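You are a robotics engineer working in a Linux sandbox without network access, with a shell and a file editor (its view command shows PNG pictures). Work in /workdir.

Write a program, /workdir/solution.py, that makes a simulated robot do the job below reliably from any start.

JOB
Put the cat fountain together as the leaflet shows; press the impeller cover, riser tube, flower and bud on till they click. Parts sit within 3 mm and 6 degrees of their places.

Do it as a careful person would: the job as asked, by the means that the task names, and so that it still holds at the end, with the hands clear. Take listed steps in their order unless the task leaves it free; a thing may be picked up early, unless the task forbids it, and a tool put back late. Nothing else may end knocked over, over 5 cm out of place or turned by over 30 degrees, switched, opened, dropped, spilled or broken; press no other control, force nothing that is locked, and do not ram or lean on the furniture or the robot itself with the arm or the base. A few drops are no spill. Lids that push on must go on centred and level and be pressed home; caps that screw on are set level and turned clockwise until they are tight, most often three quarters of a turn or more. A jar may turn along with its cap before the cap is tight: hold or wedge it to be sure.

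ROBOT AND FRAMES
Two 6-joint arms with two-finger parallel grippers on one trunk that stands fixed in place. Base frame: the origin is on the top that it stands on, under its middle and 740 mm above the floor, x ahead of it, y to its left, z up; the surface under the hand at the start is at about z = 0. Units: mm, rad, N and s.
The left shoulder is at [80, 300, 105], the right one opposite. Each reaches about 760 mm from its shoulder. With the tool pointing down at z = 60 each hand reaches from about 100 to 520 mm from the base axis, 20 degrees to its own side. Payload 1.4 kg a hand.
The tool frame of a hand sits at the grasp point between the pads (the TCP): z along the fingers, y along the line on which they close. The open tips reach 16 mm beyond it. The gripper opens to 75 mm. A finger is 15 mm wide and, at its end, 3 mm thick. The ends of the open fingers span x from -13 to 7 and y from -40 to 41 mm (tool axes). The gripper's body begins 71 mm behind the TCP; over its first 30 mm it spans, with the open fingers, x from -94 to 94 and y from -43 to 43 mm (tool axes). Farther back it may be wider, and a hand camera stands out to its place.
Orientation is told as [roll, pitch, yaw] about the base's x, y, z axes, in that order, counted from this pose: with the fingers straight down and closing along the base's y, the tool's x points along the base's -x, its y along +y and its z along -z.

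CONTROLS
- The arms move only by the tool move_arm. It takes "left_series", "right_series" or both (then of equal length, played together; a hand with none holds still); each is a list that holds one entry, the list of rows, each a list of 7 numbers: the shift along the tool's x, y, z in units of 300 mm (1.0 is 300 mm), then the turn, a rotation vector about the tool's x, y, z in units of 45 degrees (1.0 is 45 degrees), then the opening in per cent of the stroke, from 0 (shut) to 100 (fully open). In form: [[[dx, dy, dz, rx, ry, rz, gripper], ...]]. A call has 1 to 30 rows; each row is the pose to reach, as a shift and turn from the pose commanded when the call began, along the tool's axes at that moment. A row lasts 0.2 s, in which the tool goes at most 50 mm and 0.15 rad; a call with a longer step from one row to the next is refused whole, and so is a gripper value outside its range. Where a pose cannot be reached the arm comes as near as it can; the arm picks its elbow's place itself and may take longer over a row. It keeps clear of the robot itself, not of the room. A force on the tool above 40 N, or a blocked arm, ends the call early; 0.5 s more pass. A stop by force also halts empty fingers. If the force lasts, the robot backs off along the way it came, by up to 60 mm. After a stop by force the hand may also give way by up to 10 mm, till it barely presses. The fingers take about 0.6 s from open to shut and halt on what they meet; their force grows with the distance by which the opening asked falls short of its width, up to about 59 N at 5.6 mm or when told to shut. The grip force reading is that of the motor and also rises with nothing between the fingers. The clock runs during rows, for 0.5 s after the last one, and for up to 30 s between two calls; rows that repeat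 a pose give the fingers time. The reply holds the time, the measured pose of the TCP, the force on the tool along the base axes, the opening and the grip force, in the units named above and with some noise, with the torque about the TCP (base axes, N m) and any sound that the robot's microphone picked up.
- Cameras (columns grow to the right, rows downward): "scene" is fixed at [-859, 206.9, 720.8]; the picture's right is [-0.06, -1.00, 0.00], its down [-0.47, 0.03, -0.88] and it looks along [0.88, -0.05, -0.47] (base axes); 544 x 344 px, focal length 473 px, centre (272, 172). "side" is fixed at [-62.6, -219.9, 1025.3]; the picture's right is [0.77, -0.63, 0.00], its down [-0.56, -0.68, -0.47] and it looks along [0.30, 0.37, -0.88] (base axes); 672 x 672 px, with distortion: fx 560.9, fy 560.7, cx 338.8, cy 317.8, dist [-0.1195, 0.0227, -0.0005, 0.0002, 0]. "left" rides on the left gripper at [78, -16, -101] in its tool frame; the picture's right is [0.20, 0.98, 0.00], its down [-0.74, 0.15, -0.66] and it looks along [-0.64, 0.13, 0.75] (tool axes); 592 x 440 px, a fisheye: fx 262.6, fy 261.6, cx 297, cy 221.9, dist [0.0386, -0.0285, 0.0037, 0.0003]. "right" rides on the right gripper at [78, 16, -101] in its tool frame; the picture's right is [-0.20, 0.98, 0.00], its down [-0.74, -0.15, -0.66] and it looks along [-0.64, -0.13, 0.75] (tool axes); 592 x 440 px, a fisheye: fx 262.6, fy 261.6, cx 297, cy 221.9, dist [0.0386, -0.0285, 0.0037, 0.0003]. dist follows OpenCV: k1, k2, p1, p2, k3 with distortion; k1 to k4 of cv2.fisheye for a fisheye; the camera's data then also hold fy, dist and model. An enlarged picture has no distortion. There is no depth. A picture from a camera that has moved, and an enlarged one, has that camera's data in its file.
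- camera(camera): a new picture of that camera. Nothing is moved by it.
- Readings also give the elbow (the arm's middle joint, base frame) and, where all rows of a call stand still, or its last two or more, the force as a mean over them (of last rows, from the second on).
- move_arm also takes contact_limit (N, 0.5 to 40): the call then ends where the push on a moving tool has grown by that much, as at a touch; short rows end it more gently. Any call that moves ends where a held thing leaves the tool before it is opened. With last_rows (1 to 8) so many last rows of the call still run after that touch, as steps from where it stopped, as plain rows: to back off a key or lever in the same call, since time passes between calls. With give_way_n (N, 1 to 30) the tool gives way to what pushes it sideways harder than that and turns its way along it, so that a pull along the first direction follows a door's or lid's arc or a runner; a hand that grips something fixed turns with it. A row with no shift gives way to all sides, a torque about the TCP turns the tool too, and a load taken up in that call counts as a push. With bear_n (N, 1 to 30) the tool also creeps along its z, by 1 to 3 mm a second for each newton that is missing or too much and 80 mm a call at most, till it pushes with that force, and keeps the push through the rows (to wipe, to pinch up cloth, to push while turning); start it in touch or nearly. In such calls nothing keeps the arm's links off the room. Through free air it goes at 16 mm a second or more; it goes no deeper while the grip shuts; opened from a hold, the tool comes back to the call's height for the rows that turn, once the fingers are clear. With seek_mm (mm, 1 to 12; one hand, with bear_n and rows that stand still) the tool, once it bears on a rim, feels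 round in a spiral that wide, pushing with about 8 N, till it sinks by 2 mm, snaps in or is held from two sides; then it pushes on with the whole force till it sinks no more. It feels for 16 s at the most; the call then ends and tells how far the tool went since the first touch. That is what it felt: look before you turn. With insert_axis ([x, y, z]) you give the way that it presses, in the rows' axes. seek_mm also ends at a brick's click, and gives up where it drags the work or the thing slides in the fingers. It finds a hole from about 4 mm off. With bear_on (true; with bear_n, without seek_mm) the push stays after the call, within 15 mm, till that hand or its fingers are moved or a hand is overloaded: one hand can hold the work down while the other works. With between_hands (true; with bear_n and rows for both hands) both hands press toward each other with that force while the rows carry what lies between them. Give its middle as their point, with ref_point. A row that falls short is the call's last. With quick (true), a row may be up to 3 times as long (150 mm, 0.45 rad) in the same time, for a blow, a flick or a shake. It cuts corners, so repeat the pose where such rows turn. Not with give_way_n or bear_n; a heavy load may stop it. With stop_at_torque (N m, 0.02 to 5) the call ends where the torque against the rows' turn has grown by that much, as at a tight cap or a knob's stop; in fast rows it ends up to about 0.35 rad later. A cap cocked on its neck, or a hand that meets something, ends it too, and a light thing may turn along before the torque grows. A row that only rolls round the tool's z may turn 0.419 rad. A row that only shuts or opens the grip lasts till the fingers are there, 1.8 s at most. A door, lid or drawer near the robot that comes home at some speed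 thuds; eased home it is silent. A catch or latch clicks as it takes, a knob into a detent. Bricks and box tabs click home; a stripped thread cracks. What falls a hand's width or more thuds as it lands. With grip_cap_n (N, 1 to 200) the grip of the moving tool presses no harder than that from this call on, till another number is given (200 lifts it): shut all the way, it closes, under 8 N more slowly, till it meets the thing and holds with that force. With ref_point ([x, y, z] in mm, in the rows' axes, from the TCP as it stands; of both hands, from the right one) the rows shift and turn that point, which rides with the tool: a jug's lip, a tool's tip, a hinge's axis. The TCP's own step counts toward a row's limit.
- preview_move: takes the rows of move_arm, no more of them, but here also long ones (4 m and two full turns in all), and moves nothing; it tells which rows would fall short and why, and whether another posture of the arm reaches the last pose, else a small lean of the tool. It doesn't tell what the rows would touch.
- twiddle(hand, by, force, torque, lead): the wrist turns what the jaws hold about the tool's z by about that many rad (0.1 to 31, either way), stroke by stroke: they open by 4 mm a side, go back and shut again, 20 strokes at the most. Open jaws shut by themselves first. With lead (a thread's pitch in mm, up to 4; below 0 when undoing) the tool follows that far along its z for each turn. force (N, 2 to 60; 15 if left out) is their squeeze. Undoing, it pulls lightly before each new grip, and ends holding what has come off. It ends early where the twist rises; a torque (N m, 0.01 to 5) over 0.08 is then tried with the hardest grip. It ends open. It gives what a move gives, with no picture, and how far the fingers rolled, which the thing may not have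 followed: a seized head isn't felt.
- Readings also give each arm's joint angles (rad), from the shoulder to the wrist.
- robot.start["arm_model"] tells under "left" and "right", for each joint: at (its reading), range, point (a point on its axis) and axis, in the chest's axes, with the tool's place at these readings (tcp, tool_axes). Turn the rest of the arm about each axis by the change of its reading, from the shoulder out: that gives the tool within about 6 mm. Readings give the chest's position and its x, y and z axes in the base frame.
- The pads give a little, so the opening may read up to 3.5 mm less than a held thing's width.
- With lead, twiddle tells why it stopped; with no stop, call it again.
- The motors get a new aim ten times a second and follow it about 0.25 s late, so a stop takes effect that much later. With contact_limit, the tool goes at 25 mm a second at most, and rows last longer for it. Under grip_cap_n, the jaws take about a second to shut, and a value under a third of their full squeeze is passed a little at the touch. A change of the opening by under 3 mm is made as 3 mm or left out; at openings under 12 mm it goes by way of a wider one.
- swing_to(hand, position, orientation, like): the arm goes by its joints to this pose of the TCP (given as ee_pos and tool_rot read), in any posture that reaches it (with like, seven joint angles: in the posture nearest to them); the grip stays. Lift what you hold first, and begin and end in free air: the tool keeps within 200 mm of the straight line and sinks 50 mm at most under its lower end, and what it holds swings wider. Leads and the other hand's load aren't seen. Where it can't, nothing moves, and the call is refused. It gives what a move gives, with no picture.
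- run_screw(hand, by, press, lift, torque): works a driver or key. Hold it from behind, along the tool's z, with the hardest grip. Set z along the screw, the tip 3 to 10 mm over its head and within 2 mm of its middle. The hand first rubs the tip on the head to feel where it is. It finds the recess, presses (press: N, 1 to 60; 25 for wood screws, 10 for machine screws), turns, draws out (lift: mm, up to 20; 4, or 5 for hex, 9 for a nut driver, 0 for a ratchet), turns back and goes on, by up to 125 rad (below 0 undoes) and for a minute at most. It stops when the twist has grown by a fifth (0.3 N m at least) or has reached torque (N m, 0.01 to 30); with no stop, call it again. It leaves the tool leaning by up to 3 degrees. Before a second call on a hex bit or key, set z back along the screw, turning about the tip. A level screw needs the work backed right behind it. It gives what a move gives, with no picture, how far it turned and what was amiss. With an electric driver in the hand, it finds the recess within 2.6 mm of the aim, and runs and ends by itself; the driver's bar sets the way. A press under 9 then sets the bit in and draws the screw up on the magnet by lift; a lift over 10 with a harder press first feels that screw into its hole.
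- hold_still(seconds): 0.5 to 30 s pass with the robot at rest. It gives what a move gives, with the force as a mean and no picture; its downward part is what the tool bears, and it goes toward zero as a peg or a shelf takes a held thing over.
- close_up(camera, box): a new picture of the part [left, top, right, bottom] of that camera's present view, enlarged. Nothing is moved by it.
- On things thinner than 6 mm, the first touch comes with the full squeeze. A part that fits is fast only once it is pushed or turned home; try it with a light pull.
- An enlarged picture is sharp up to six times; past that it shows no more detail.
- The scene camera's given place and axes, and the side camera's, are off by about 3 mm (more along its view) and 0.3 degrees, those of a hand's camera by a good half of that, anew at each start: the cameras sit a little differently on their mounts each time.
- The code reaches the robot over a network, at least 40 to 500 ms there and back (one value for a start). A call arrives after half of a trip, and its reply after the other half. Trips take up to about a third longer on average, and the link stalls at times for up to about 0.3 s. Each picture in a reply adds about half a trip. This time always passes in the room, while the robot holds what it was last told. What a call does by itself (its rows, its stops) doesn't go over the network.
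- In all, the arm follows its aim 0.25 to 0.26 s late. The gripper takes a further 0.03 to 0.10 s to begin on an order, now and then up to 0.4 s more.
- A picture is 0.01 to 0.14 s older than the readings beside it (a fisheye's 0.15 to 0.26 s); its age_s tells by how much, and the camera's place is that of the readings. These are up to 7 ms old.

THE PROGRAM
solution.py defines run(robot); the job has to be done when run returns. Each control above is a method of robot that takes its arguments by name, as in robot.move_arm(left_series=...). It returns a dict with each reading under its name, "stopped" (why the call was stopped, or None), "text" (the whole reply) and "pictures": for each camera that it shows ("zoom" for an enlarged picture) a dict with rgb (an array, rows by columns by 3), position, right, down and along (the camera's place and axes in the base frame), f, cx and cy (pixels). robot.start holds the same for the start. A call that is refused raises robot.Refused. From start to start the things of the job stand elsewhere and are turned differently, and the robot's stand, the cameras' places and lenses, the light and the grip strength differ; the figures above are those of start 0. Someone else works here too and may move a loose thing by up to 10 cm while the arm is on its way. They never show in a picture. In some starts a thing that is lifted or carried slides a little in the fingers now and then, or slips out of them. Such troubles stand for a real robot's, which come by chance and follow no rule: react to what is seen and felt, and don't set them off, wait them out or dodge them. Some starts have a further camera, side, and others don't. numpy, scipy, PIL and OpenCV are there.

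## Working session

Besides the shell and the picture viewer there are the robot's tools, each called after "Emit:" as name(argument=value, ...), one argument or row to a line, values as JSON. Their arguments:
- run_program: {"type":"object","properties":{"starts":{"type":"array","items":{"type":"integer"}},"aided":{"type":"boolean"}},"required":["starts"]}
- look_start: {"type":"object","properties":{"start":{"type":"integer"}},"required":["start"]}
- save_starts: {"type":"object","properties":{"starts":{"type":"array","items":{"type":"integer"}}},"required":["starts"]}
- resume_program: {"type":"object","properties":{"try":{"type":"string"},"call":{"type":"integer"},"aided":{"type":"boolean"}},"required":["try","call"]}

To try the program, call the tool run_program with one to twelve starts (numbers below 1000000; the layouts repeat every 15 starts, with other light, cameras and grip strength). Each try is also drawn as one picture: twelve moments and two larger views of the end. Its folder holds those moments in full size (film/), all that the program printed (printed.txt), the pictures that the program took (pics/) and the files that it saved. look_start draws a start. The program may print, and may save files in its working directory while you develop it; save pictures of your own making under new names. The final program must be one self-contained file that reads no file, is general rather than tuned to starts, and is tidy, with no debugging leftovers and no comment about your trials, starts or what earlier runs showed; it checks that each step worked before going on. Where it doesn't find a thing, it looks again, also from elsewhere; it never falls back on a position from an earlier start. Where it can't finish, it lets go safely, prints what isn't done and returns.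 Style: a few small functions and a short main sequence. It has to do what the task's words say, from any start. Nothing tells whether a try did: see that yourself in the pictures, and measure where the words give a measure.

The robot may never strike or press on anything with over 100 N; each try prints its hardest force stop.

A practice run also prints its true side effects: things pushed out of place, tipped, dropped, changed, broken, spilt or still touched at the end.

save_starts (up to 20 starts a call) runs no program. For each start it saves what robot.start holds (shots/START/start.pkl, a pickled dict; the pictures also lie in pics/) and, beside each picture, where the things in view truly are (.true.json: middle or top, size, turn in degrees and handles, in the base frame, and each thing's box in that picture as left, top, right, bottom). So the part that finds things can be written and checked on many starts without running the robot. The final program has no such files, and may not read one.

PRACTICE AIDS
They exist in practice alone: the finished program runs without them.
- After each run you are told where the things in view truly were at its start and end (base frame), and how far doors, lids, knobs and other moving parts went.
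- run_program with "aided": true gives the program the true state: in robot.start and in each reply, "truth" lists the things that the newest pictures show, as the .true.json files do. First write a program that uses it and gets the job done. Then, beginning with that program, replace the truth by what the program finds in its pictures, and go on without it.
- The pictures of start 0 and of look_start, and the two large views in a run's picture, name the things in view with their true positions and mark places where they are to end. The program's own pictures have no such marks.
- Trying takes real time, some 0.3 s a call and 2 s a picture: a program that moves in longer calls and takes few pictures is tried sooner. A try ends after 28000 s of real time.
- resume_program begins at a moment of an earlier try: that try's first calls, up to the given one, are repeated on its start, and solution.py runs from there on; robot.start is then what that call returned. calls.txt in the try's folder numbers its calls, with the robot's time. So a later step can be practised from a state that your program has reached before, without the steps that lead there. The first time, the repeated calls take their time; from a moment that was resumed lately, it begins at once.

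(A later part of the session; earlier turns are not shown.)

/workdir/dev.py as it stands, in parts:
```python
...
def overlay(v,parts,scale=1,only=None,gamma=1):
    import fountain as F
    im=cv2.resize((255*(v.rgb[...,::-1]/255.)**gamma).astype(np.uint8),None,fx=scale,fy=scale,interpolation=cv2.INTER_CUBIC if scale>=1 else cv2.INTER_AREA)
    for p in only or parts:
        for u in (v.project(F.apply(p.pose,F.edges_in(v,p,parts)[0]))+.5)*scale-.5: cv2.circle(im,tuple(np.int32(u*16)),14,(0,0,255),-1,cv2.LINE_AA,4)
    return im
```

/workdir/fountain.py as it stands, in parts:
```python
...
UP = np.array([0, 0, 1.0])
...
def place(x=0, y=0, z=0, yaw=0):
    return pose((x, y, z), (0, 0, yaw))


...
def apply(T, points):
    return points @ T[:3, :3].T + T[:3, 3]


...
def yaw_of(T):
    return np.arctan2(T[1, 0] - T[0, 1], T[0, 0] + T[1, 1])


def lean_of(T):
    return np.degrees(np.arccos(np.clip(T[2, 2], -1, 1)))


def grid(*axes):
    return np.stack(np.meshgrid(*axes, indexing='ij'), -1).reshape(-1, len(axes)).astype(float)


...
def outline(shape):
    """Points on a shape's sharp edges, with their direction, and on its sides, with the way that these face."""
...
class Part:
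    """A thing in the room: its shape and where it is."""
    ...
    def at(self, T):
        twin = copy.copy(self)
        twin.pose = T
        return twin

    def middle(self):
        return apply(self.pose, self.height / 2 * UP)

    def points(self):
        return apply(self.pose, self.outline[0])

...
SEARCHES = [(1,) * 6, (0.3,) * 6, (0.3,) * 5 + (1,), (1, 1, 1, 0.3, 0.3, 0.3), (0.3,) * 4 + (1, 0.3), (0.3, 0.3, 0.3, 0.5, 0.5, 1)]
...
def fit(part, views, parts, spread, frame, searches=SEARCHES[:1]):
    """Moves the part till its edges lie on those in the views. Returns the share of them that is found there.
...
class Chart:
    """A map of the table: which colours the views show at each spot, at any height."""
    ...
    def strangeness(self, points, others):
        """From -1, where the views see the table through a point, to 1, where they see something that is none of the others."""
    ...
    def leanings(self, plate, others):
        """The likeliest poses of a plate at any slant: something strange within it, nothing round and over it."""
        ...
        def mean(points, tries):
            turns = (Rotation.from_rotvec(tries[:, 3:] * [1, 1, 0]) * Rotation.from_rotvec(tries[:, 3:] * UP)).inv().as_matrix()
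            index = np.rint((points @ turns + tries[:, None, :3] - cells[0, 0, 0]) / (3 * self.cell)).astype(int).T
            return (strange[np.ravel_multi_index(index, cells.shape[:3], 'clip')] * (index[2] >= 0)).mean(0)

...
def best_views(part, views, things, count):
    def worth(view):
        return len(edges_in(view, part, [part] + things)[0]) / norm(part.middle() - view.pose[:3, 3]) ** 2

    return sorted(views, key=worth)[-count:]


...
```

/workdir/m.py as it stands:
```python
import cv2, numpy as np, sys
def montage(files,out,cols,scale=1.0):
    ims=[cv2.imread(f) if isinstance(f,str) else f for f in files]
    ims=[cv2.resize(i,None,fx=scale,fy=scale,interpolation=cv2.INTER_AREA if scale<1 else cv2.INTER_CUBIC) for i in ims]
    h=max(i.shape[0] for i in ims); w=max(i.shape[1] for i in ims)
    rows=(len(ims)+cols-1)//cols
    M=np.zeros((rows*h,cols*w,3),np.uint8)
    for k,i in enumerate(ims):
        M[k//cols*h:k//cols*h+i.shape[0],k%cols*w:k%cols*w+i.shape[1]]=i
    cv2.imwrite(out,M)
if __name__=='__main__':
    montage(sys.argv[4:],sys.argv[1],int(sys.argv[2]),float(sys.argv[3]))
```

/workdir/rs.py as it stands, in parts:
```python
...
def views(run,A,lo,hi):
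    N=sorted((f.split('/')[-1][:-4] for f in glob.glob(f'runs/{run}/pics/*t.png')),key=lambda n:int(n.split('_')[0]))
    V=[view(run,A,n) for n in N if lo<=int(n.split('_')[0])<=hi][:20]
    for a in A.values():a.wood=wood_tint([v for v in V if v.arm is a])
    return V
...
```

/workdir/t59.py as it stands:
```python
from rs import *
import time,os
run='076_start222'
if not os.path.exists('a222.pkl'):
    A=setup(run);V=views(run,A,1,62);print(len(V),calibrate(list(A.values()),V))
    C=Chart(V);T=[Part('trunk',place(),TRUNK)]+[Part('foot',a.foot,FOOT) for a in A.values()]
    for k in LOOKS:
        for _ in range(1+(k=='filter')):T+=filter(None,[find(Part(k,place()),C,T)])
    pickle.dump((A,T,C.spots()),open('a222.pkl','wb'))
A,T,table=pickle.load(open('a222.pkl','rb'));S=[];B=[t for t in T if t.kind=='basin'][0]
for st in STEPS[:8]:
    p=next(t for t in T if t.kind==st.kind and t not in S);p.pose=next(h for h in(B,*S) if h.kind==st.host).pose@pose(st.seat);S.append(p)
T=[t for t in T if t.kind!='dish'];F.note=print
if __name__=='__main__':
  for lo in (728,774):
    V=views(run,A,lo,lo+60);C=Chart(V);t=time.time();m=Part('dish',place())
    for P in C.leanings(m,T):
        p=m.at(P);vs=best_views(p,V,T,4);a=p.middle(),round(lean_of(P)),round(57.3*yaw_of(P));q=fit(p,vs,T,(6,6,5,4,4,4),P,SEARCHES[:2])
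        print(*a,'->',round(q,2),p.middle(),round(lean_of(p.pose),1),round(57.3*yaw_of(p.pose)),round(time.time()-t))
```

```bash
cd /workdir && export OMP_NUM_THREADS=1 && cat > t60.py <<'E'
from t59 import *
import m as M
V=views(run,A,728,790);C=Chart(V);m=Part('dish',place())
P=C.leanings(m,T)[0];Q=P@place(yaw=-np.pi/2);Q[:3,3]+=np.array([366,123,59])-m.at(Q).middle()
p=m.at(Q);vs=best_views(p,V,T,4)
for s in (1,.4):print(fit(p,vs,T,s*np.array((6,6,5,4,4,4)),p.pose,SEARCHES[:2]),p.middle(),lean_of(p.pose),57.3*yaw_of(p.pose),p.points()[:,2].min())
pickle.dump(p.pose,open('d222.pkl','wb'))
face, half = grid(*[np.linspace(-1, 1, 7)] * 2, [0]), m.outline[0].max(0);edge = face[abs(face).max(1) == 1]
for X in (P,p.pose):
    a=C.strangeness(apply(X,face*(half-10)+6*UP),T);b=C.strangeness(apply(X,edge*(half+12)+6*UP),T);c=C.strangeness(apply(X,edge*(half-20)+28*UP),T)
    print((a.reshape(7,7)*9).astype(int),(b*9).astype(int),a.mean(),b.mean(),c.mean())
M.montage([dev.overlay(v,[p]+T,only=[p],gamma=.8) for v in vs],'v/a.png',2,.9)
E
python t60.py
```

```text
[84.1 81.7 80.8 80.3 79.7 79.5]
0.5206064317681166 [367.3 124.4  56.5] 43.695257221807 -77.55161853549284 -1.610770754120182
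0.519373401019132 [367.7 124.4  56.1] 43.74426235966678 -77.71117370327502 -2.0650394860413073
[[ 7  5 -1  0  0  0 -5]
 [ 2  8  7  6  6  4  0]
 [ 8  8  7  7  7  7  7]
 [ 1  8  4  7  0  4  4]
 [ 0  2  3  7  0  4  4]
 [ 1  1  4  3  5  7  7]
 [-2  0  3  7  4  7  7]] [-8 -2  0  0  0  0 -8 -8 -8 -6  7 -7 -1 -8  0 -8  7 -8 -8 -8 -8 -7 -7 -7] 0.48238613631466737 -0.5050746465657107 -0.6416755658888715
[[-5 -3 -5 -4 -4 -2 -2]
 [ 7  1  0  2  2  2  5]
 [ 5  7  1  2  0  2  2]
 [ 7  7  7  7  1  4  2]
 [ 7  7  3  4  3  0  0]
 [ 7  8  1  3  0  0  0]
 [ 7  7  5  2 -1 -1  0]] [-8 -8 -8 -8 -7 -6 -5 -8 -1  0  1  2  1  6 -1  5 -3 -7 -8 -7 -7 -7 -7 -7] 0.28968273389811483 -0.47969331875696875 -0.4874423876562828
```

View /workdir/v/a.png

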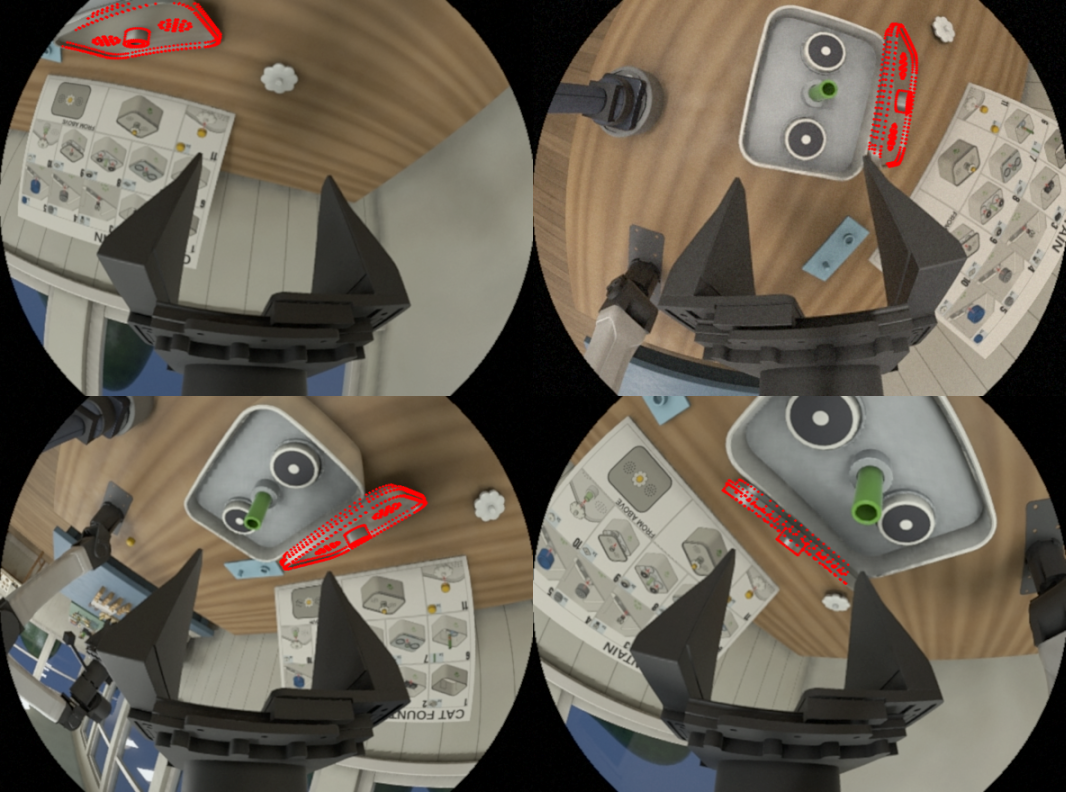

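```bash
cd /workdir && ls && wc -l src/*.py && cat build.sh final.sh
```

```text
__pycache__
a205.pkl
a218.pkl
a222.pkl
bf.py
bg
bg.sh
build.sh
cache
ck.txt
cv.py
d222.pkl
dev.py
dims.py
ds.py
e1.py
ed.py
ev.log
ev.py
ev.sh
ev2.py
ev3.py
ev4.log
ev4.py
exp.txt
exps.py
fd.py
fd2.py
final.py
final.sh
final_044.py
final_050.py
final_054.py
final_056.py
final_076.py
fountain.py
fr.pkl
fr.py
fr2.py
fw.py
gh.py
harness.py
hs.py
kk.py
lay.py
lg.sh
lo.py
m.py
mode.txt
mv.py
nb.py
nb2.py
nb3.py
o1.txt
o2.txt
old
pf.py
pics
pl.py
pl.sh
poses.pkl
probe.py
rf.py
rp.py
rs.pkl
rs.py
runs
s10.py
s11.py
s12.py
s5.py
s6.py
s7.py
s8.py
s9.py
sc.py
sc2.py
sc3.py
sc4.py
shots
sl.py
sm.sh
so.py
sol_dev.py
solution.py
sq.py
sq2.py
src
src_028
src_034
src_041
src_043
src_044
src_048
src_076
st.py
start0
sv.py
t.py
t1.py
t2.py
t3.py
t4.py
t5.py
t50.py
t51.py
t52.py
t53.py
t54.py
t55.py
t56.py
t57.py
t58.py
t59.py
t6.py
t60.py
t7.py
tj.py
tp.py
tq.log
tq.py
tq2.log
tr.py
tt.py
upto.txt
v
y3.py
ye.py
ye2.py
   60 src/a_base.py
  364 src/b_arm.py
  157 src/c_parts.py
  136 src/d_see.py
  298 src/e_plan.py
  156 src/f_find.py
  489 src/g_act.py
 1660 total
#!/bin/bash
# joins src/*.py into fountain.py
cd /workdir && cat src/[a-z]_*.py > fountain.py
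#!/bin/bash
# fountain.py without its notes -> final.py
cd /workdir && ./build.sh && python - <<'PY'
import re
s=open('fountain.py').read()
s=s[:s.index('\n\ndef note')]
s=re.sub(r'(?m)^ +note\(.*\n','',s)
open('final.py','w').write(s);compile(s,'final','exec')
PY
```

```bash
cd /workdir && cat src/f_find.py
```

```text
# ---------------------------------------------------------------- finding

# The logarithms of red to green, green to blue and green, less those of the table's wood.
WOOD, PALE, BLACK, BLUE, GREEN, YELLOW, SKY = range(7)
PALETTE = np.array([(0, 0, 0), (-0.22, -0.31, 0.35), (-0.22, -0.32, -0.75), (-0.68, -0.72, -0.1), (-0.58, 0.55, 0),
                    (-0.04, 0.75, 0.5), (-0.42, -0.4, 0.5)])
LOOKS = {'basin': (88, PALE), 'dish': (10, PALE, SKY, BLACK), 'deck': (3, PALE, SKY), 'tube': (50, GREEN), 'stand': (3, SKY),
         'pump': (17, BLACK), 'filter': (10, BLACK), 'flower': (17, PALE), 'sleeve': (17, BLUE), 'cover': (10, PALE),
         'bud': (10, YELLOW), 'impeller': (17, PALE), 'leaflet': (3, PALE)}     # the height at which each shows best; its colours


def tint(rgb):
    return np.log(rgb + 6.0) @ [[1, 0, 0], [-1, 1, 1], [0, -1, 0]]


def wood_tint(views):
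    points = grid(np.arange(100, 500, 15), np.arange(-400, 400, 15), [0])
    tints = np.vstack([tint(sample(view.rgb, view.project(points[view.shows(points)]))) for view in views])
    return np.median(tints[tints[:, :2].sum(1) > 0.45], axis=0)


class Chart:
    """A map of the table: which colours the views show at each spot, at any height."""

    def __init__(self, views, low=(-120, -900), high=(930, 900), cell=3):
        self.views, self.cell, self.layers = views, cell, {}
        self.area = np.dstack(np.meshgrid(*(np.arange(a, b, cell) for a, b in zip(low, high)), [0.0], indexing='ij'))
        scale = np.array([1, 0.7, 0.15])
        self.colours = [cdist((tint(view.rgb).reshape(-1, 3) - view.arm.wood) * scale, PALETTE * scale).argmin(1)
                        .reshape(view.rgb.shape[:2]) for view in views]
        wood = cv2.morphologyEx(np.uint8(self.layer(3)[..., WOOD] > 0.5), cv2.MORPH_OPEN, np.ones((7, 7)))
        border = max(cv2.findContours(wood, cv2.RETR_EXTERNAL, cv2.CHAIN_APPROX_SIMPLE)[0], key=cv2.contourArea)
        self.table = stamp(0 * wood, border[:, 0, ::-1])

    def layer(self, z):
        if z not in self.layers:
            points = self.area.reshape(-1, 3) + z * UP
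            votes = np.zeros((len(points), len(PALETTE)), np.float32)
            for view, colours in zip(self.views, self.colours):
                shown = np.flatnonzero(view.shows(points))
                column, row = np.rint(view.project(points[shown])).astype(int).T
                votes[shown, colours[row, column]] += (norm(points[shown] - view.pose[:3, 3], axis=1) / 400) ** -3
            self.layers[z] = (votes / (votes.sum(1, keepdims=True) + 0.2)).reshape(*self.area.shape[:2], -1)
        return self.layers[z]

    def spots(self):
        """Points before the robot that lie well within the table's edges."""
        inner = cv2.distanceTransform(self.table, cv2.DIST_L2, 3) * self.cell > 125
        points = self.area[::8, ::8][inner[::8, ::8]]
        return points[(points[:, 0] > 110) & (points[:, 0] < 560) & (abs(points[:, 1]) < 510)]

    def guesses(self, part, z, colours, others, count):
        """The likeliest poses of a part that rests as this one does: its colour within its outline, bare ground around."""
        layer, taken = self.layer(z), np.zeros(self.area.shape[:2], np.uint8)
        for thing in others:
            if (part.kind, thing.kind) != ('tube', 'stand'):
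                stamp(taken, (thing.points() - self.area[0, 0]) / self.cell)
        ground = layer[..., WOOD] + layer[..., SKY] * (part.kind == 'tube')
        bare = np.maximum(np.minimum(ground * 3, 1), taken)
        filled = self.table * (1 - bare) * np.minimum(layer[..., colours].sum(2) * 3, 1)
        size, band = int(part.radius / self.cell) + 8, np.ones((2 * round(8 / self.cell) + 1,) * 2)
        turns = [0] if part.kind not in TURNS and abs(part.pose[2, 2]) > 0.99 else np.arange(0, np.pi, max(6 / part.radius, 0.05))
        scores = []
        for turn in turns:
            inside = stamp(np.zeros((2 * size + 1,) * 2, np.float32), apply(place(yaw=turn), part.points()) / self.cell + size)
            beside = cv2.dilate(inside, band) - inside
            scores.append(cv2.filter2D(filled, -1, inside / inside.sum()) ** 2 * cv2.filter2D(bare, -1, beside / beside.sum()) ** 3)
        score, turn = np.max(scores, 0), np.take(turns, np.argmax(scores, 0))
        for _ in range(count):
            best = np.unravel_index(score.argmax(), score.shape)
            yield score[best], place(*self.area[best], turn[best]) @ part.pose
            score[norm(self.area - self.area[best], axis=2) < part.radius] = -1

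    def strangeness(self, points, others):
        """From -1, where the views see the table through a point, to 1, where they see something that is none of the others."""
        votes = np.zeros((2, len(points)))
        for view, colours in zip(self.views, self.colours):
            shown, eye = np.flatnonzero(view.shows(points)), view.pose[:3, 3]
            column, row = np.rint(view.project(points[shown])).astype(int).T
            sight = points[shown] - eye
            behind = (eye - sight * eye[2] / np.minimum(sight[:, 2:], -1) - self.area[0, 0]) / self.cell
            tells = sample(self.table, behind[:, 1::-1]) > covered(view, others)[row, column]
            votes[np.int8(colours[row, column] != WOOD), shown] += tells * (norm(sight, axis=1) / 400) ** -2
        return (votes[1] - 3 * votes[0]) / (votes[1] + 3 * votes[0] + 2)

    def leanings(self, plate, others):
        """The likeliest poses of a plate at any slant: something strange within it, nothing round and over it."""
        cells, rng = self.area[::3, ::3, None] + np.arange(1, 57, 3)[:, None] * self.cell * UP, np.random.default_rng(0)
        strange = self.strangeness(cells.reshape(-1, 3), others)
        face, half = grid(*[np.linspace(-1, 1, 7)] * 2, [0]), plate.outline[0].max(0)
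        edge = face[abs(face).max(1) == 1]
        inside, beside = face * (half - 10) + 6 * UP, np.vstack([edge * (half + 12) + 6 * UP, edge * (half - 20) + 28 * UP])

        def mean(points, tries):
            turns = (Rotation.from_rotvec(tries[:, 3:] * [1, 1, 0]) * Rotation.from_rotvec(tries[:, 3:] * UP)).inv().as_matrix()
            index = np.rint((points @ turns + tries[:, None, :3] - cells[0, 0, 0]) / (3 * self.cell)).astype(int).T
            return (strange[np.ravel_multi_index(index, cells.shape[:3], 'clip')] * (index[2] >= 0)).mean(0)

        best = np.pad(cells.reshape(-1, 3)[np.argsort(-strange)[:8000:20]], ((0, 0), (0, 3)))
        for size in np.geomspace(1, 0.04, 15):
            tries = best + size * np.array([25, 25, 15, 0.5, 0.5, 1]) * rng.normal(size=(60, *best.shape))
            tries[0] = best
            score = np.array([(mean(inside, row) - 0.5 * mean(beside, row)) * (norm(row[:, 3:5], axis=1) < 1.4) for row in tries])
            best = tries[score.argmax(0), np.arange(len(best))][np.argsort(-score.max(0))[:3 * len(best) // 4]]
        note(np.sort(score.max(0))[::-1] * 100)
        return [pose(v[:3], v[3:] * [1, 1, 0]) @ place(yaw=v[5]) for v in best]

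    def apart(self, part, view, others):
        """From 0 to 1, how far the view shows the part standing free, with bare table round its outline."""
        colours = self.colours[self.views.index(view)]
        inside = stamp(np.zeros(colours.shape, np.uint8), view.project(part.points())[:, ::-1])
        bare = np.maximum(colours == WOOD, 0.75 * covered(view, others))
        beside = abs(cv2.distanceTransform(1 - inside, cv2.DIST_L2, 3) - 3) < 1.5
        return bare[beside].sum() / (beside.sum() + 1)


def stamp(image, points):
    return cv2.fillConvexPoly(image, cv2.convexHull(np.int32(points[:, 1::-1] * 16)), 1, shift=4)


def covered(view, things):
    """The pixels that the things take up."""
    image = np.zeros(view.rgb.shape[:2], np.uint8)
    for points in filter(len, (thing.points()[view.shows(thing.points())] for thing in things)):
        stamp(image, view.project(points)[:, ::-1])
    return image


def best_views(part, views, things, count):
    def worth(view):
        return len(edges_in(view, part, [part] + things)[0]) / norm(part.middle() - view.pose[:3, 3]) ** 2

    return sorted(views, key=worth)[-count:]


def find(model, chart, things, angles=(0,), inside=()):
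    """The model at the pose that the chart and its views show best, tipped by one of the angles, or None."""
    best, kind = (0.015, None), model.kind
    own = list({colour for part in (model, *inside) for colour in LOOKS[part.kind][1:]})
    for (colours, trust), angle in itertools.product([(own, 1), (slice(PALE, None), 0.1)], (90,) if kind == 'leaflet' else angles):
        rest = model.at(place(z=6 * (kind == 'tube' and not angle)) @ model.resting(angle))
        z = min(LOOKS[kind][0], 10 if angle else np.inf)
        for score, T in chart.guesses(rest, z, colours, things, 8):
            if trust * score * 0.7 < best[0]:
                break
            views, pivot = best_views(model.at(T), chart.views, things, 4), T @ inv(rest.pose)
            for turn in (0, np.pi)[:1 + (TURNS.get(kind) == 1 or kind in TIPPED and angle > 0)]:
                part = model.at(pivot @ place(yaw=turn) @ rest.pose)
                share = fit(part, views, things, *part.doubt(5), [(1,) * 6, (2, 2, 1, 1, 1, 1)])
                free = np.mean([chart.apart(part, view, things) for view in views]) if part.height < 50 and part.radius < 50 else 1
                worth = trust * score * share ** 2 * free ** 3 * (0.8 if angle else 1)
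                if worth > best[0] and (kind == 'leaflet' or share > SURE and distance(things, part.middle()[None]) > 3):
                    best = worth, part
    return best[1]
```

```bash
cd /workdir && cat src/a_base.py src/c_parts.py src/d_see.py
```

```text
"""Puts the cat fountain together, guided by the two hand cameras.

Poses are 4 x 4 matrices in mm. A part's frame lies in the middle of its underside. A hand's frame lies at its TCP,
with z up along the wrist, y along the closing line and the camera on the side of -x.
"""
import collections
import contextlib
import copy
import itertools

import cv2
import numpy as np
from numpy.linalg import inv, norm
from scipy.spatial.distance import cdist
from scipy.spatial.transform import Rotation


class Trouble(Exception):
    """A step did not work."""


# ---------------------------------------------------------------- geometry

UP = np.array([0, 0, 1.0])


def pose(shift=(0, 0, 0), turn=(0, 0, 0)):
    T = np.eye(4)
    T[:3, :3], T[:3, 3] = cv2.Rodrigues(np.array(turn, float))[0], shift
    return T


def place(x=0, y=0, z=0, yaw=0):
    return pose((x, y, z), (0, 0, yaw))


def twist(T):
    return np.r_[T[:3, 3], Rotation.from_matrix(T[:3, :3]).as_rotvec()]


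def apply(T, points):
    return points @ T[:3, :3].T + T[:3, 3]


def unit(v):
    return v / (norm(v, axis=-1, keepdims=True) + 1e-12)


def yaw_of(T):
    return np.arctan2(T[1, 0] - T[0, 1], T[0, 0] + T[1, 1])


def lean_of(T):
    return np.degrees(np.arccos(np.clip(T[2, 2], -1, 1)))


def grid(*axes):
    return np.stack(np.meshgrid(*axes, indexing='ij'), -1).reshape(-1, len(axes)).astype(float)


# ---------------------------------------------------------------- the parts

def slab(length, width, corner, low, high, wall=0, x=0, y=0, yaw=0, dome=0):
    """An upright prism with rounded corners, hollow if it has a wall. One without height is a marking."""
    return [(x, y, yaw, length / 2 - corner, width / 2 - corner, corner, low, high, wall or np.inf, dome)]


def disc(radius, low, high, inner=0, x=0, dome=0):
    return slab(2 * radius, 2 * radius, radius, low, high, inner and radius - inner, x, dome=dome)


def around(count, shape, centre=0, phase=0):
    """Copies of the shape, evenly spaced round a point on the x axis."""
    return [(*apply(place(centre, yaw=turn), np.array([x, y, 0]))[:2], yaw + turn, *rest)
            for x, y, yaw, *rest in shape for turn in (np.arange(count) + phase) * 2 * np.pi / count]


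def sieve(z):
    return around(2, disc(1.8, z, z, x=54) + around(6, disc(1.8, z, z, x=9), 54) + around(12, disc(1.8, z, z, x=18), 54))


SHAPES = {
    'basin': slab(190, 150, 29.5, 0, 96, 4) + slab(182, 142, 25.5, 0, 8)
    + around(2, slab(6, 87, 0, 8, 66.5, x=88) + slab(37, 6, 0, 8, 66.5, y=68))
    + around(2, slab(3, 50, 0, 8, 16, x=39.4) + slab(29, 3, 0, 8, 16, x=26.4, y=23.5) + slab(29, 3, 0, 8, 16, x=26.4, y=-23.5), -21),
    'pump': slab(74, 42, 5.2, 0, 30) + disc(11.9, 30, 35.4, 7.2, x=-15) + disc(6, 30, 42.1, x=21) + disc(3.9, 44.1, 44.1, x=21),
    'impeller': disc(6.7, 1, 17.3) + disc(9.8, 17.3, 19.4) + disc(3, 19.4, 28) + around(3, slab(19.55, 1.5, 0, 19.4, 28)),
    'cover': disc(16, 0, 18.7) + disc(15.5, 18.7, 20.6) + around(6, disc(1.4, 20.8, 20.8, x=5)) + around(12, disc(1.4, 20.8, 20.8, x=10.5)),
    'sleeve': disc(23.5, 0.5, 23.5, 16.7),
    'tube': disc(9, 0, 94, 6.3),
    'deck': slab(179, 139, 24, 0, 4) + disc(16, 4, 22, 9.6) + around(2, disc(27.7, 4, 9, 25.5, x=54)) + sieve(4.2),
    'filter': disc(24.4, 0, 15.5) + disc(21, 16.2, 16.2) + disc(5.2, 16.3, 16.3),
    'dish': slab(192, 152, 30, 9.1, 16, 2) + slab(194, 154, 31, 6, 9.1) + disc(15.7, 9.1, 25, 10) + sieve(9.2)
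    + slab(180, 140, 25, 0, 6, 3),
    'flower': disc(13, 0, 15) + disc(16, 15, 19) + around(8, disc(9.5, 15, 19, x=17.5), phase=0.5)
    + disc(6, 19, 27) + disc(4.4, 29, 29),
    'bud': disc(11.5, 0, 18, dome=8.5) + disc(11.4, 7, 7),
    'leaflet': slab(282, 1, 0, 0, 420, x=-48, y=132.5, yaw=1.221) + slab(282, 1, 0, 0, 420, x=48, y=132.5, yaw=-1.221),
    'stand': slab(130, 60, 0, 0, 5.5) + disc(10, 5.5, 12.5, 7.2, x=-32) + disc(5, 5.5, 24, x=32),
}
WEIGHTS = {'pump': 1.5, 'deck': 1.3, 'dish': 1.9}                     # N; the other parts weigh next to nothing
SPIN = {'impeller': 25, 'cover': 25, 'flower': 20, 'tube': 0}         # degrees by which the pattern on a round part may be off
TURNS = {'pump': 1, 'deck': 2, 'dish': 2, 'basin': 1, 'stand': 1}     # how many ways round a part fits; the others are round
TIPPED = {'impeller': 78, 'cover': 90, 'sleeve': 90, 'tube': 90, 'filter': 90, 'flower': 47, 'bud': 90}   # degrees, when toppled


def depth(shape, points):
    """How far the points lie outside the shape."""
    px, py, pz = np.moveaxis(points, -1, 0)[..., None]
    x, y, yaw, a, b, r, low, high, wall, dome = shape[shape[:, 7] > shape[:, 6]].T
    u = abs((px - x) * np.cos(yaw) + (py - y) * np.sin(yaw)) - a
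    v = abs((py - y) * np.cos(yaw) - (px - x) * np.sin(yaw)) - b
    side = np.hypot(np.maximum(u, 0), np.maximum(v, 0)) + np.minimum(np.maximum(u, v), 0) - r
    u, v = np.maximum(side, -side - wall), np.maximum(low - pz, pz - high + dome)
    return (np.hypot(np.maximum(u, 0), np.maximum(v, 0)) + np.minimum(np.maximum(u, v), 0)).min(-1)


def rim(a, b, r, count):
    """Points round a rounded rectangle, each with the way out."""
    for k in range(count):
        out, then = (np.array([np.cos(t), np.sin(t), 0]) for t in (k + np.array([0.5, 1.5])) * 2 * np.pi / count)
        corner, run = np.sign(out) * [a, b, 0], (np.sign(then) - np.sign(out)) * [a, b, 0]
        if r or count > 40:
            yield corner + r * out, out
        for share in np.linspace(0, 1, int(1.6 * norm(run) ** 0.5) + 2)[1:-1] if count <= 40 else ():
            yield corner + r * unit(out + then) + share * run, unit(out + then)


def outline(shape):
    """Points on a shape's sharp edges, with their direction, and on its sides, with the way that these face."""
    found, none = [], np.zeros(3)
    for x, y, yaw, a, b, r, low, high, wall, dome in shape:
        own = []
        for radius, sign in [(r, 1), (r - wall, -1)][:1 + (wall < np.inf)]:
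            for p, out in rim(a, b, radius, 4 * int(np.clip(radius, 1, 10))):
                for z, inward in {high: -1, low: 1}.items() if not dome else [(low, 1)]:
                    own.append((p + z * UP, np.cross(UP, out), none, sign * out + inward * UP))
        for p, out in rim(a, b, r, 48):
            own += [(p + z * UP, none, out, out) for z in np.linspace(low, high - dome, int(1.6 * (high - low) ** 0.5))[1:-1]]
            own += [(p * np.cos(t) + (high - dome + dome * np.sin(t)) * UP, none,
                     unit(dome * np.cos(t) * out + r * np.sin(t) * UP), out) for t in np.arange(0.04, 1.5, 0.07) if dome]
        found += list(apply(place(yaw=yaw), np.array(own)) + [(x, y, 0), none, none, none])
    points, along, facing, beside = np.array(found).transpose(1, 0, 2)
    bare = depth(shape, points + 0.3 * beside) > 0
    return points[bare], along[bare], facing[bare]


class Part:
    """A thing in the room: its shape and where it is."""

    def __init__(self, kind, T, shape=None):
        self.kind, self.pose, self.shape = kind, T, np.array(shape or SHAPES[kind], float)
        self.outline = outline(self.shape)
        self.height = self.shape[:, 7].max()
        self.radius = norm(self.outline[0] - self.height / 2 * UP, axis=1).max()

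    def at(self, T):
        twin = copy.copy(self)
        twin.pose = T
        return twin

    def middle(self):
        return apply(self.pose, self.height / 2 * UP)

    def points(self):
        return apply(self.pose, self.outline[0])

    def top(self):
        return self.points()[:, 2].max()

    def resting(self, angle):
        """Its pose on the table when it is tipped by that many degrees, with its middle over the origin."""
        T = pose(turn=(np.radians(angle), 0, 0)) @ place(z=-self.height / 2)
        return place(z=-self.at(T).points()[:, 2].min()) @ T if angle else place()

    def doubt(self, far, lean=0.4, spin=None):
        """How it may be off, if it has slid that far on what it rests on: a spread and its frame."""
        x, y, z = self.pose[2, :3]
        spin = SPIN.get(self.kind, 0.5 * max(far, 3)) if spin is None else spin
        if abs(z) > 0.8:
            return (far, far, min(far, 1.7), lean, lean, spin), self.pose
        spread = (5, 2, 15, 0.3, 2, 0.3) if self.kind == 'leaflet' else (far, 1.7, far, 2, 1.5 * far, spin)
        return spread, self.pose @ place(z=self.height / 2, yaw=np.arctan2(-x, y))

    def joined(self, others):
        """One part made of this one and the upright others."""
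        shape = list(self.shape)
        for other in others:
            T = inv(self.pose) @ other.pose
            shape += [(*apply(T, np.array([x, y, 0]))[:2], yaw + yaw_of(T), a, b, r, low + T[2, 3], high + T[2, 3], wall, dome)
                      for x, y, yaw, a, b, r, low, high, wall, dome in other.shape]
        return Part(self.kind, self.pose, shape)


def distance(parts, points, most=60):
    """How far each point lies from the nearest of the parts."""
    least = np.full(points.shape[:-1], float(most))
    for part in parts:
        near = norm(points - part.middle(), axis=-1) < part.radius + most
        if near.any():
            least[near] = np.minimum(least[near], depth(part.shape, apply(inv(part.pose), points[near])))
    return least


def in_sight(parts, points, eye):
    """Which of the points no part hides from the eye."""
    gone, free = np.full(len(points), 0.7), np.ones(len(points), bool)
    way, length = unit(eye - points), norm(eye - points, axis=1)
    for _ in range(70):
        on = np.flatnonzero(free & (gone < length))
        if not len(on):
            break
        gap = distance(parts, points[on] + way[on] * gone[on, None])
        free[on], gone[on] = gap > -0.08, gone[on] + np.maximum(gap, np.minimum(1 + 0.04 * gone[on], 2.8))
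    return free


# ---------------------------------------------------------------- measuring

# Shares of a spread within which a fit seeks, one after the other till it is content.
SEARCHES = [(1,) * 6, (0.3,) * 6, (0.3,) * 5 + (1,), (1, 1, 1, 0.3, 0.3, 0.3), (0.3,) * 4 + (1, 0.3), (0.3, 0.3, 0.3, 0.5, 0.5, 1)]


def edges_in(view, part, parts):
    """The part's edge points that the view shows, and their directions, in the part's frame."""
    points, along, facing = part.outline
    sight = unit(apply(inv(part.pose), view.pose[:3, 3]) - points)
    keep = np.flatnonzero(abs((facing * sight).sum(1)) <= np.where(facing[:, 2] > 0, 0.04, 0.066 * norm(sight[:, :2], axis=1)))
    keep = keep[view.shows(apply(part.pose, points[keep]))]
    keep = keep[in_sight(parts, apply(part.pose, points[keep]), view.pose[:3, 3])]
    return points[keep], (along + np.cross(facing, sight))[keep]


def trace(view, part, parts, reach):
    """Seeks up to reach mm across each of the part's edges for the four strongest steps in colour.

    Returns how each edge point moves with the part's pose, the steps' offsets (mm) and weights, and a pixel's size.
    """
    points, along = edges_in(view, part, parts)
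    spots = view.project(apply(part.pose, points))
    along = unit(view.project(apply(part.pose, points + 0.01 * along)) - spots)
    across = along[:, ::-1] * [1, -1]
    slope = np.stack([((view.project(apply(part.pose, points + 0.01 * e)) - spots) * across).sum(1) for e in np.eye(3)], 1)
    pixel, slope = 0.01 / norm(slope, axis=1), unit(slope)
    step = np.maximum(reach / 30 / pixel, 0.4)[:, None]
    image = view.tones(0.6 * max(np.median([*step.flat, 1]), 1.2))
    line = spots[:, None] + (step * np.arange(-32, 33))[..., None] * across[:, None]
    colour = sum(sample(image, line + k * (np.maximum(step, 1) * along)[:, None]) for k in (-1.5, 0, 1.5)) / 3
    change = norm(colour[:, 2:] - colour[:, :-2], axis=2)
    before, here, after = change[:, :-2], change[:, 1:-1], change[:, 2:]
    offset = (np.arange(-30, 31) + 0.5 * (after - before) / np.maximum(2 * here - before - after, 1e-6)) * step
    weight = here ** 2 / (here ** 2 + 0.2 ** 2) * (here > before) * (here >= after) * (abs(offset) < reach / pixel[:, None] + 2)
    best = np.argsort(-weight, axis=1)[:, :4]
    return (np.c_[slope, np.cross(points, slope)], np.take_along_axis(offset, best, 1) * pixel[:, None],
            np.take_along_axis(weight, best, 1), pixel)


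def likeness(part, view, parts, moves, blur):
    """For each of the moves of the part (twists in its frame), how well the view's edges run along its own."""
    points, along = edges_in(view, part, parts)
    points, along = points[::1 + len(points) // 250], along[::1 + len(points) // 250]
    turns = Rotation.from_rotvec(moves[:, 3:]).as_matrix().transpose(0, 2, 1)
    spots, ahead = (view.project(apply(part.pose, p @ turns + moves[:, None, :3])) for p in (points, points + 0.01 * along))
    size = max(blur * view.lens['f'] / norm(part.middle() - view.pose[:3, 3]), 0.7)
    grain = sample(cv2.GaussianBlur(view.grain(), (0, 0), size), spots) * size
    return ((grain @ [1, -1j]) * (unit(ahead - spots) @ [1, 1j]) ** 2).real.sum(1)


def settle(part, views, parts, start, basis, x):
    """Draws the part's edges onto the nearest in the views, from the pose start moved by basis @ x. Returns the share that is met."""
    part.pose = start @ pose(*(basis @ x).reshape(2, 3))
    for reach in (2.5, 1):
        slope, offset, weight, pixel = (np.concatenate(v) for v in zip(*(trace(v, part, parts, reach) for v in views)))
        if len(pixel) < 12:
            return 0
        slope = slope @ np.array([twist(inv(part.pose) @ start @ pose(*(basis @ (x + 1e-4 * e)).reshape(2, 3))) for e in np.eye(6)]).T * 1e4
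        offset, width = offset + (slope @ x)[:, None], np.hypot(reach / 12, 0.6 * pixel)
        for blur in (4, 4, 3, 3, 2, 2, 2, 2, 3):
            share = weight / (1 + ((offset - (slope @ x)[:, None]) / (blur * width[:, None])) ** 2) ** 2
            target, trust = offset[np.arange(len(share)), share.argmax(1)], share.max(1) / width ** 2 / 6
            x = np.linalg.solve(slope.T * trust @ slope + np.eye(6), slope.T @ (trust * target))
        part.pose = start @ pose(*(basis @ x).reshape(2, 3))
    return share.max(1).mean()


def fit(part, views, parts, spread, frame, searches=SEARCHES[:1]):
    """Moves the part till its edges lie on those in the views. Returns the share of them that is found there.

    spread tells how far it may be off: mm along and degrees about the axes of frame.
    """
    start, rng, parts = part.pose, np.random.default_rng(0), [part] + [p for p in parts if p is not part]
    F, found = inv(start) @ frame, (0, start)
    basis = np.array([twist(F @ pose(*(1e-4 * e).reshape(2, 3)) @ inv(F)) * 1e4
                      for e in np.diag(np.r_[spread[:3], np.radians(spread[3:])])]).T
    for scope in np.array(searches):
        doubt, best = max(*(scope * spread)[:3], np.radians(max((scope * spread)[3:5])) * part.radius), np.zeros((1, 6))
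        part.pose = start
        for size in (1, 0.3, 0.1)[:2 + (doubt > 2.5)]:
            tries = best + size * scope * rng.normal(size=(1 + int(2000 / len(views) / len(best)), *best.shape))
            tries = np.vstack([best, tries.reshape(-1, 6)])
            score = sum(likeness(part, view, parts, tries @ basis.T, max(doubt * size / 3, 0.25)) for view in views)
            best = tries[np.argsort(score.max() * (tries ** 2).sum(1) / 100 - score)[:10]]
        share = settle(part, views, parts, start, basis, best[0])
        found = max(found, (share, part.pose), key=lambda pair: pair[0])
        if found[0] > 0.62:
            break
    share, part.pose = found
    return share


def matches(views):
    """Features that two views share: the two views' numbers and the two rays, for each."""
    sift, features, found = cv2.SIFT_create(1200, contrastThreshold=0.02), [], []
    for view in views:
        keys, codes = sift.detectAndCompute(cv2.cvtColor(view.rgb, cv2.COLOR_RGB2GRAY), None)
        ways = rays(view.lens, np.array([key.pt for key in keys]) - 0.25)
        keep = view.shows(apply(view.pose, ways))
        features.append((ways[keep], np.sqrt(codes / codes.sum(1, keepdims=True))[keep]))
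    for (i, (u, a)), (j, (v, b)) in itertools.combinations(enumerate(features), 2):
        if min(len(u), len(v)) < 8:
            continue
        alike = a @ b.T
        other, (second, first) = alike.argmax(1), 1 - np.sort(alike, 1)[:, -2:].T
        v = v[other]
        skew = np.cross(u @ views[i].pose[:3, :3].T, v @ views[j].pose[:3, :3].T) @ unit((views[i].pose - views[j].pose)[:3, 3])
        good = (first < 0.6 * second) & (alike.argmax(0)[other] == np.arange(len(u))) & (abs(skew) < 0.2)
        found += [(i, j, p, q) for p, q in zip(u[good], v[good])]
    return [np.array(column) for column in zip(*found)]


def calibrate(arms, views):
    """Finds the arms' errors: those with which the rays to shared features meet."""
    i, j, u, v = matches(views)
    crowd = 1 + np.bincount(i * len(views) + j)[i * len(views) + j] / 15

    def misses(x):
        for arm, sizes in zip(arms, x.reshape(2, -1)):
            arm.correct(sizes)
        for view in views:
            view.pose = view.arm.hand(view.links) @ view.arm.mount
        C = np.array([view.pose for view in views])
        p, q, base = np.einsum('nab,nb->na', C[i, :3, :3], u), np.einsum('nab,nb->na', C[j, :3, :3], v), (C[i] - C[j])[:, :3, 3]
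        return (np.cross(p, q) * base).sum(1) / np.hypot(norm(np.cross(base, p), axis=1), norm(np.cross(base, q), axis=1))

    x = np.zeros(36)
    for scale in np.r_[np.geomspace(0.08, 0.002, 22), [0.002] * 4]:
        miss = misses(x)
        slope = np.array([misses(x + 1e-4 * e) - miss for e in np.eye(36)]) * 1e4
        trust = 1 / (1 + (miss / scale) ** 2) ** 2 / scale ** 2 / crowd
        x -= np.linalg.solve(slope * trust @ slope.T + np.eye(36), slope @ (trust * miss) + x)
    return int((abs(misses(x)) < 0.003).sum())
```

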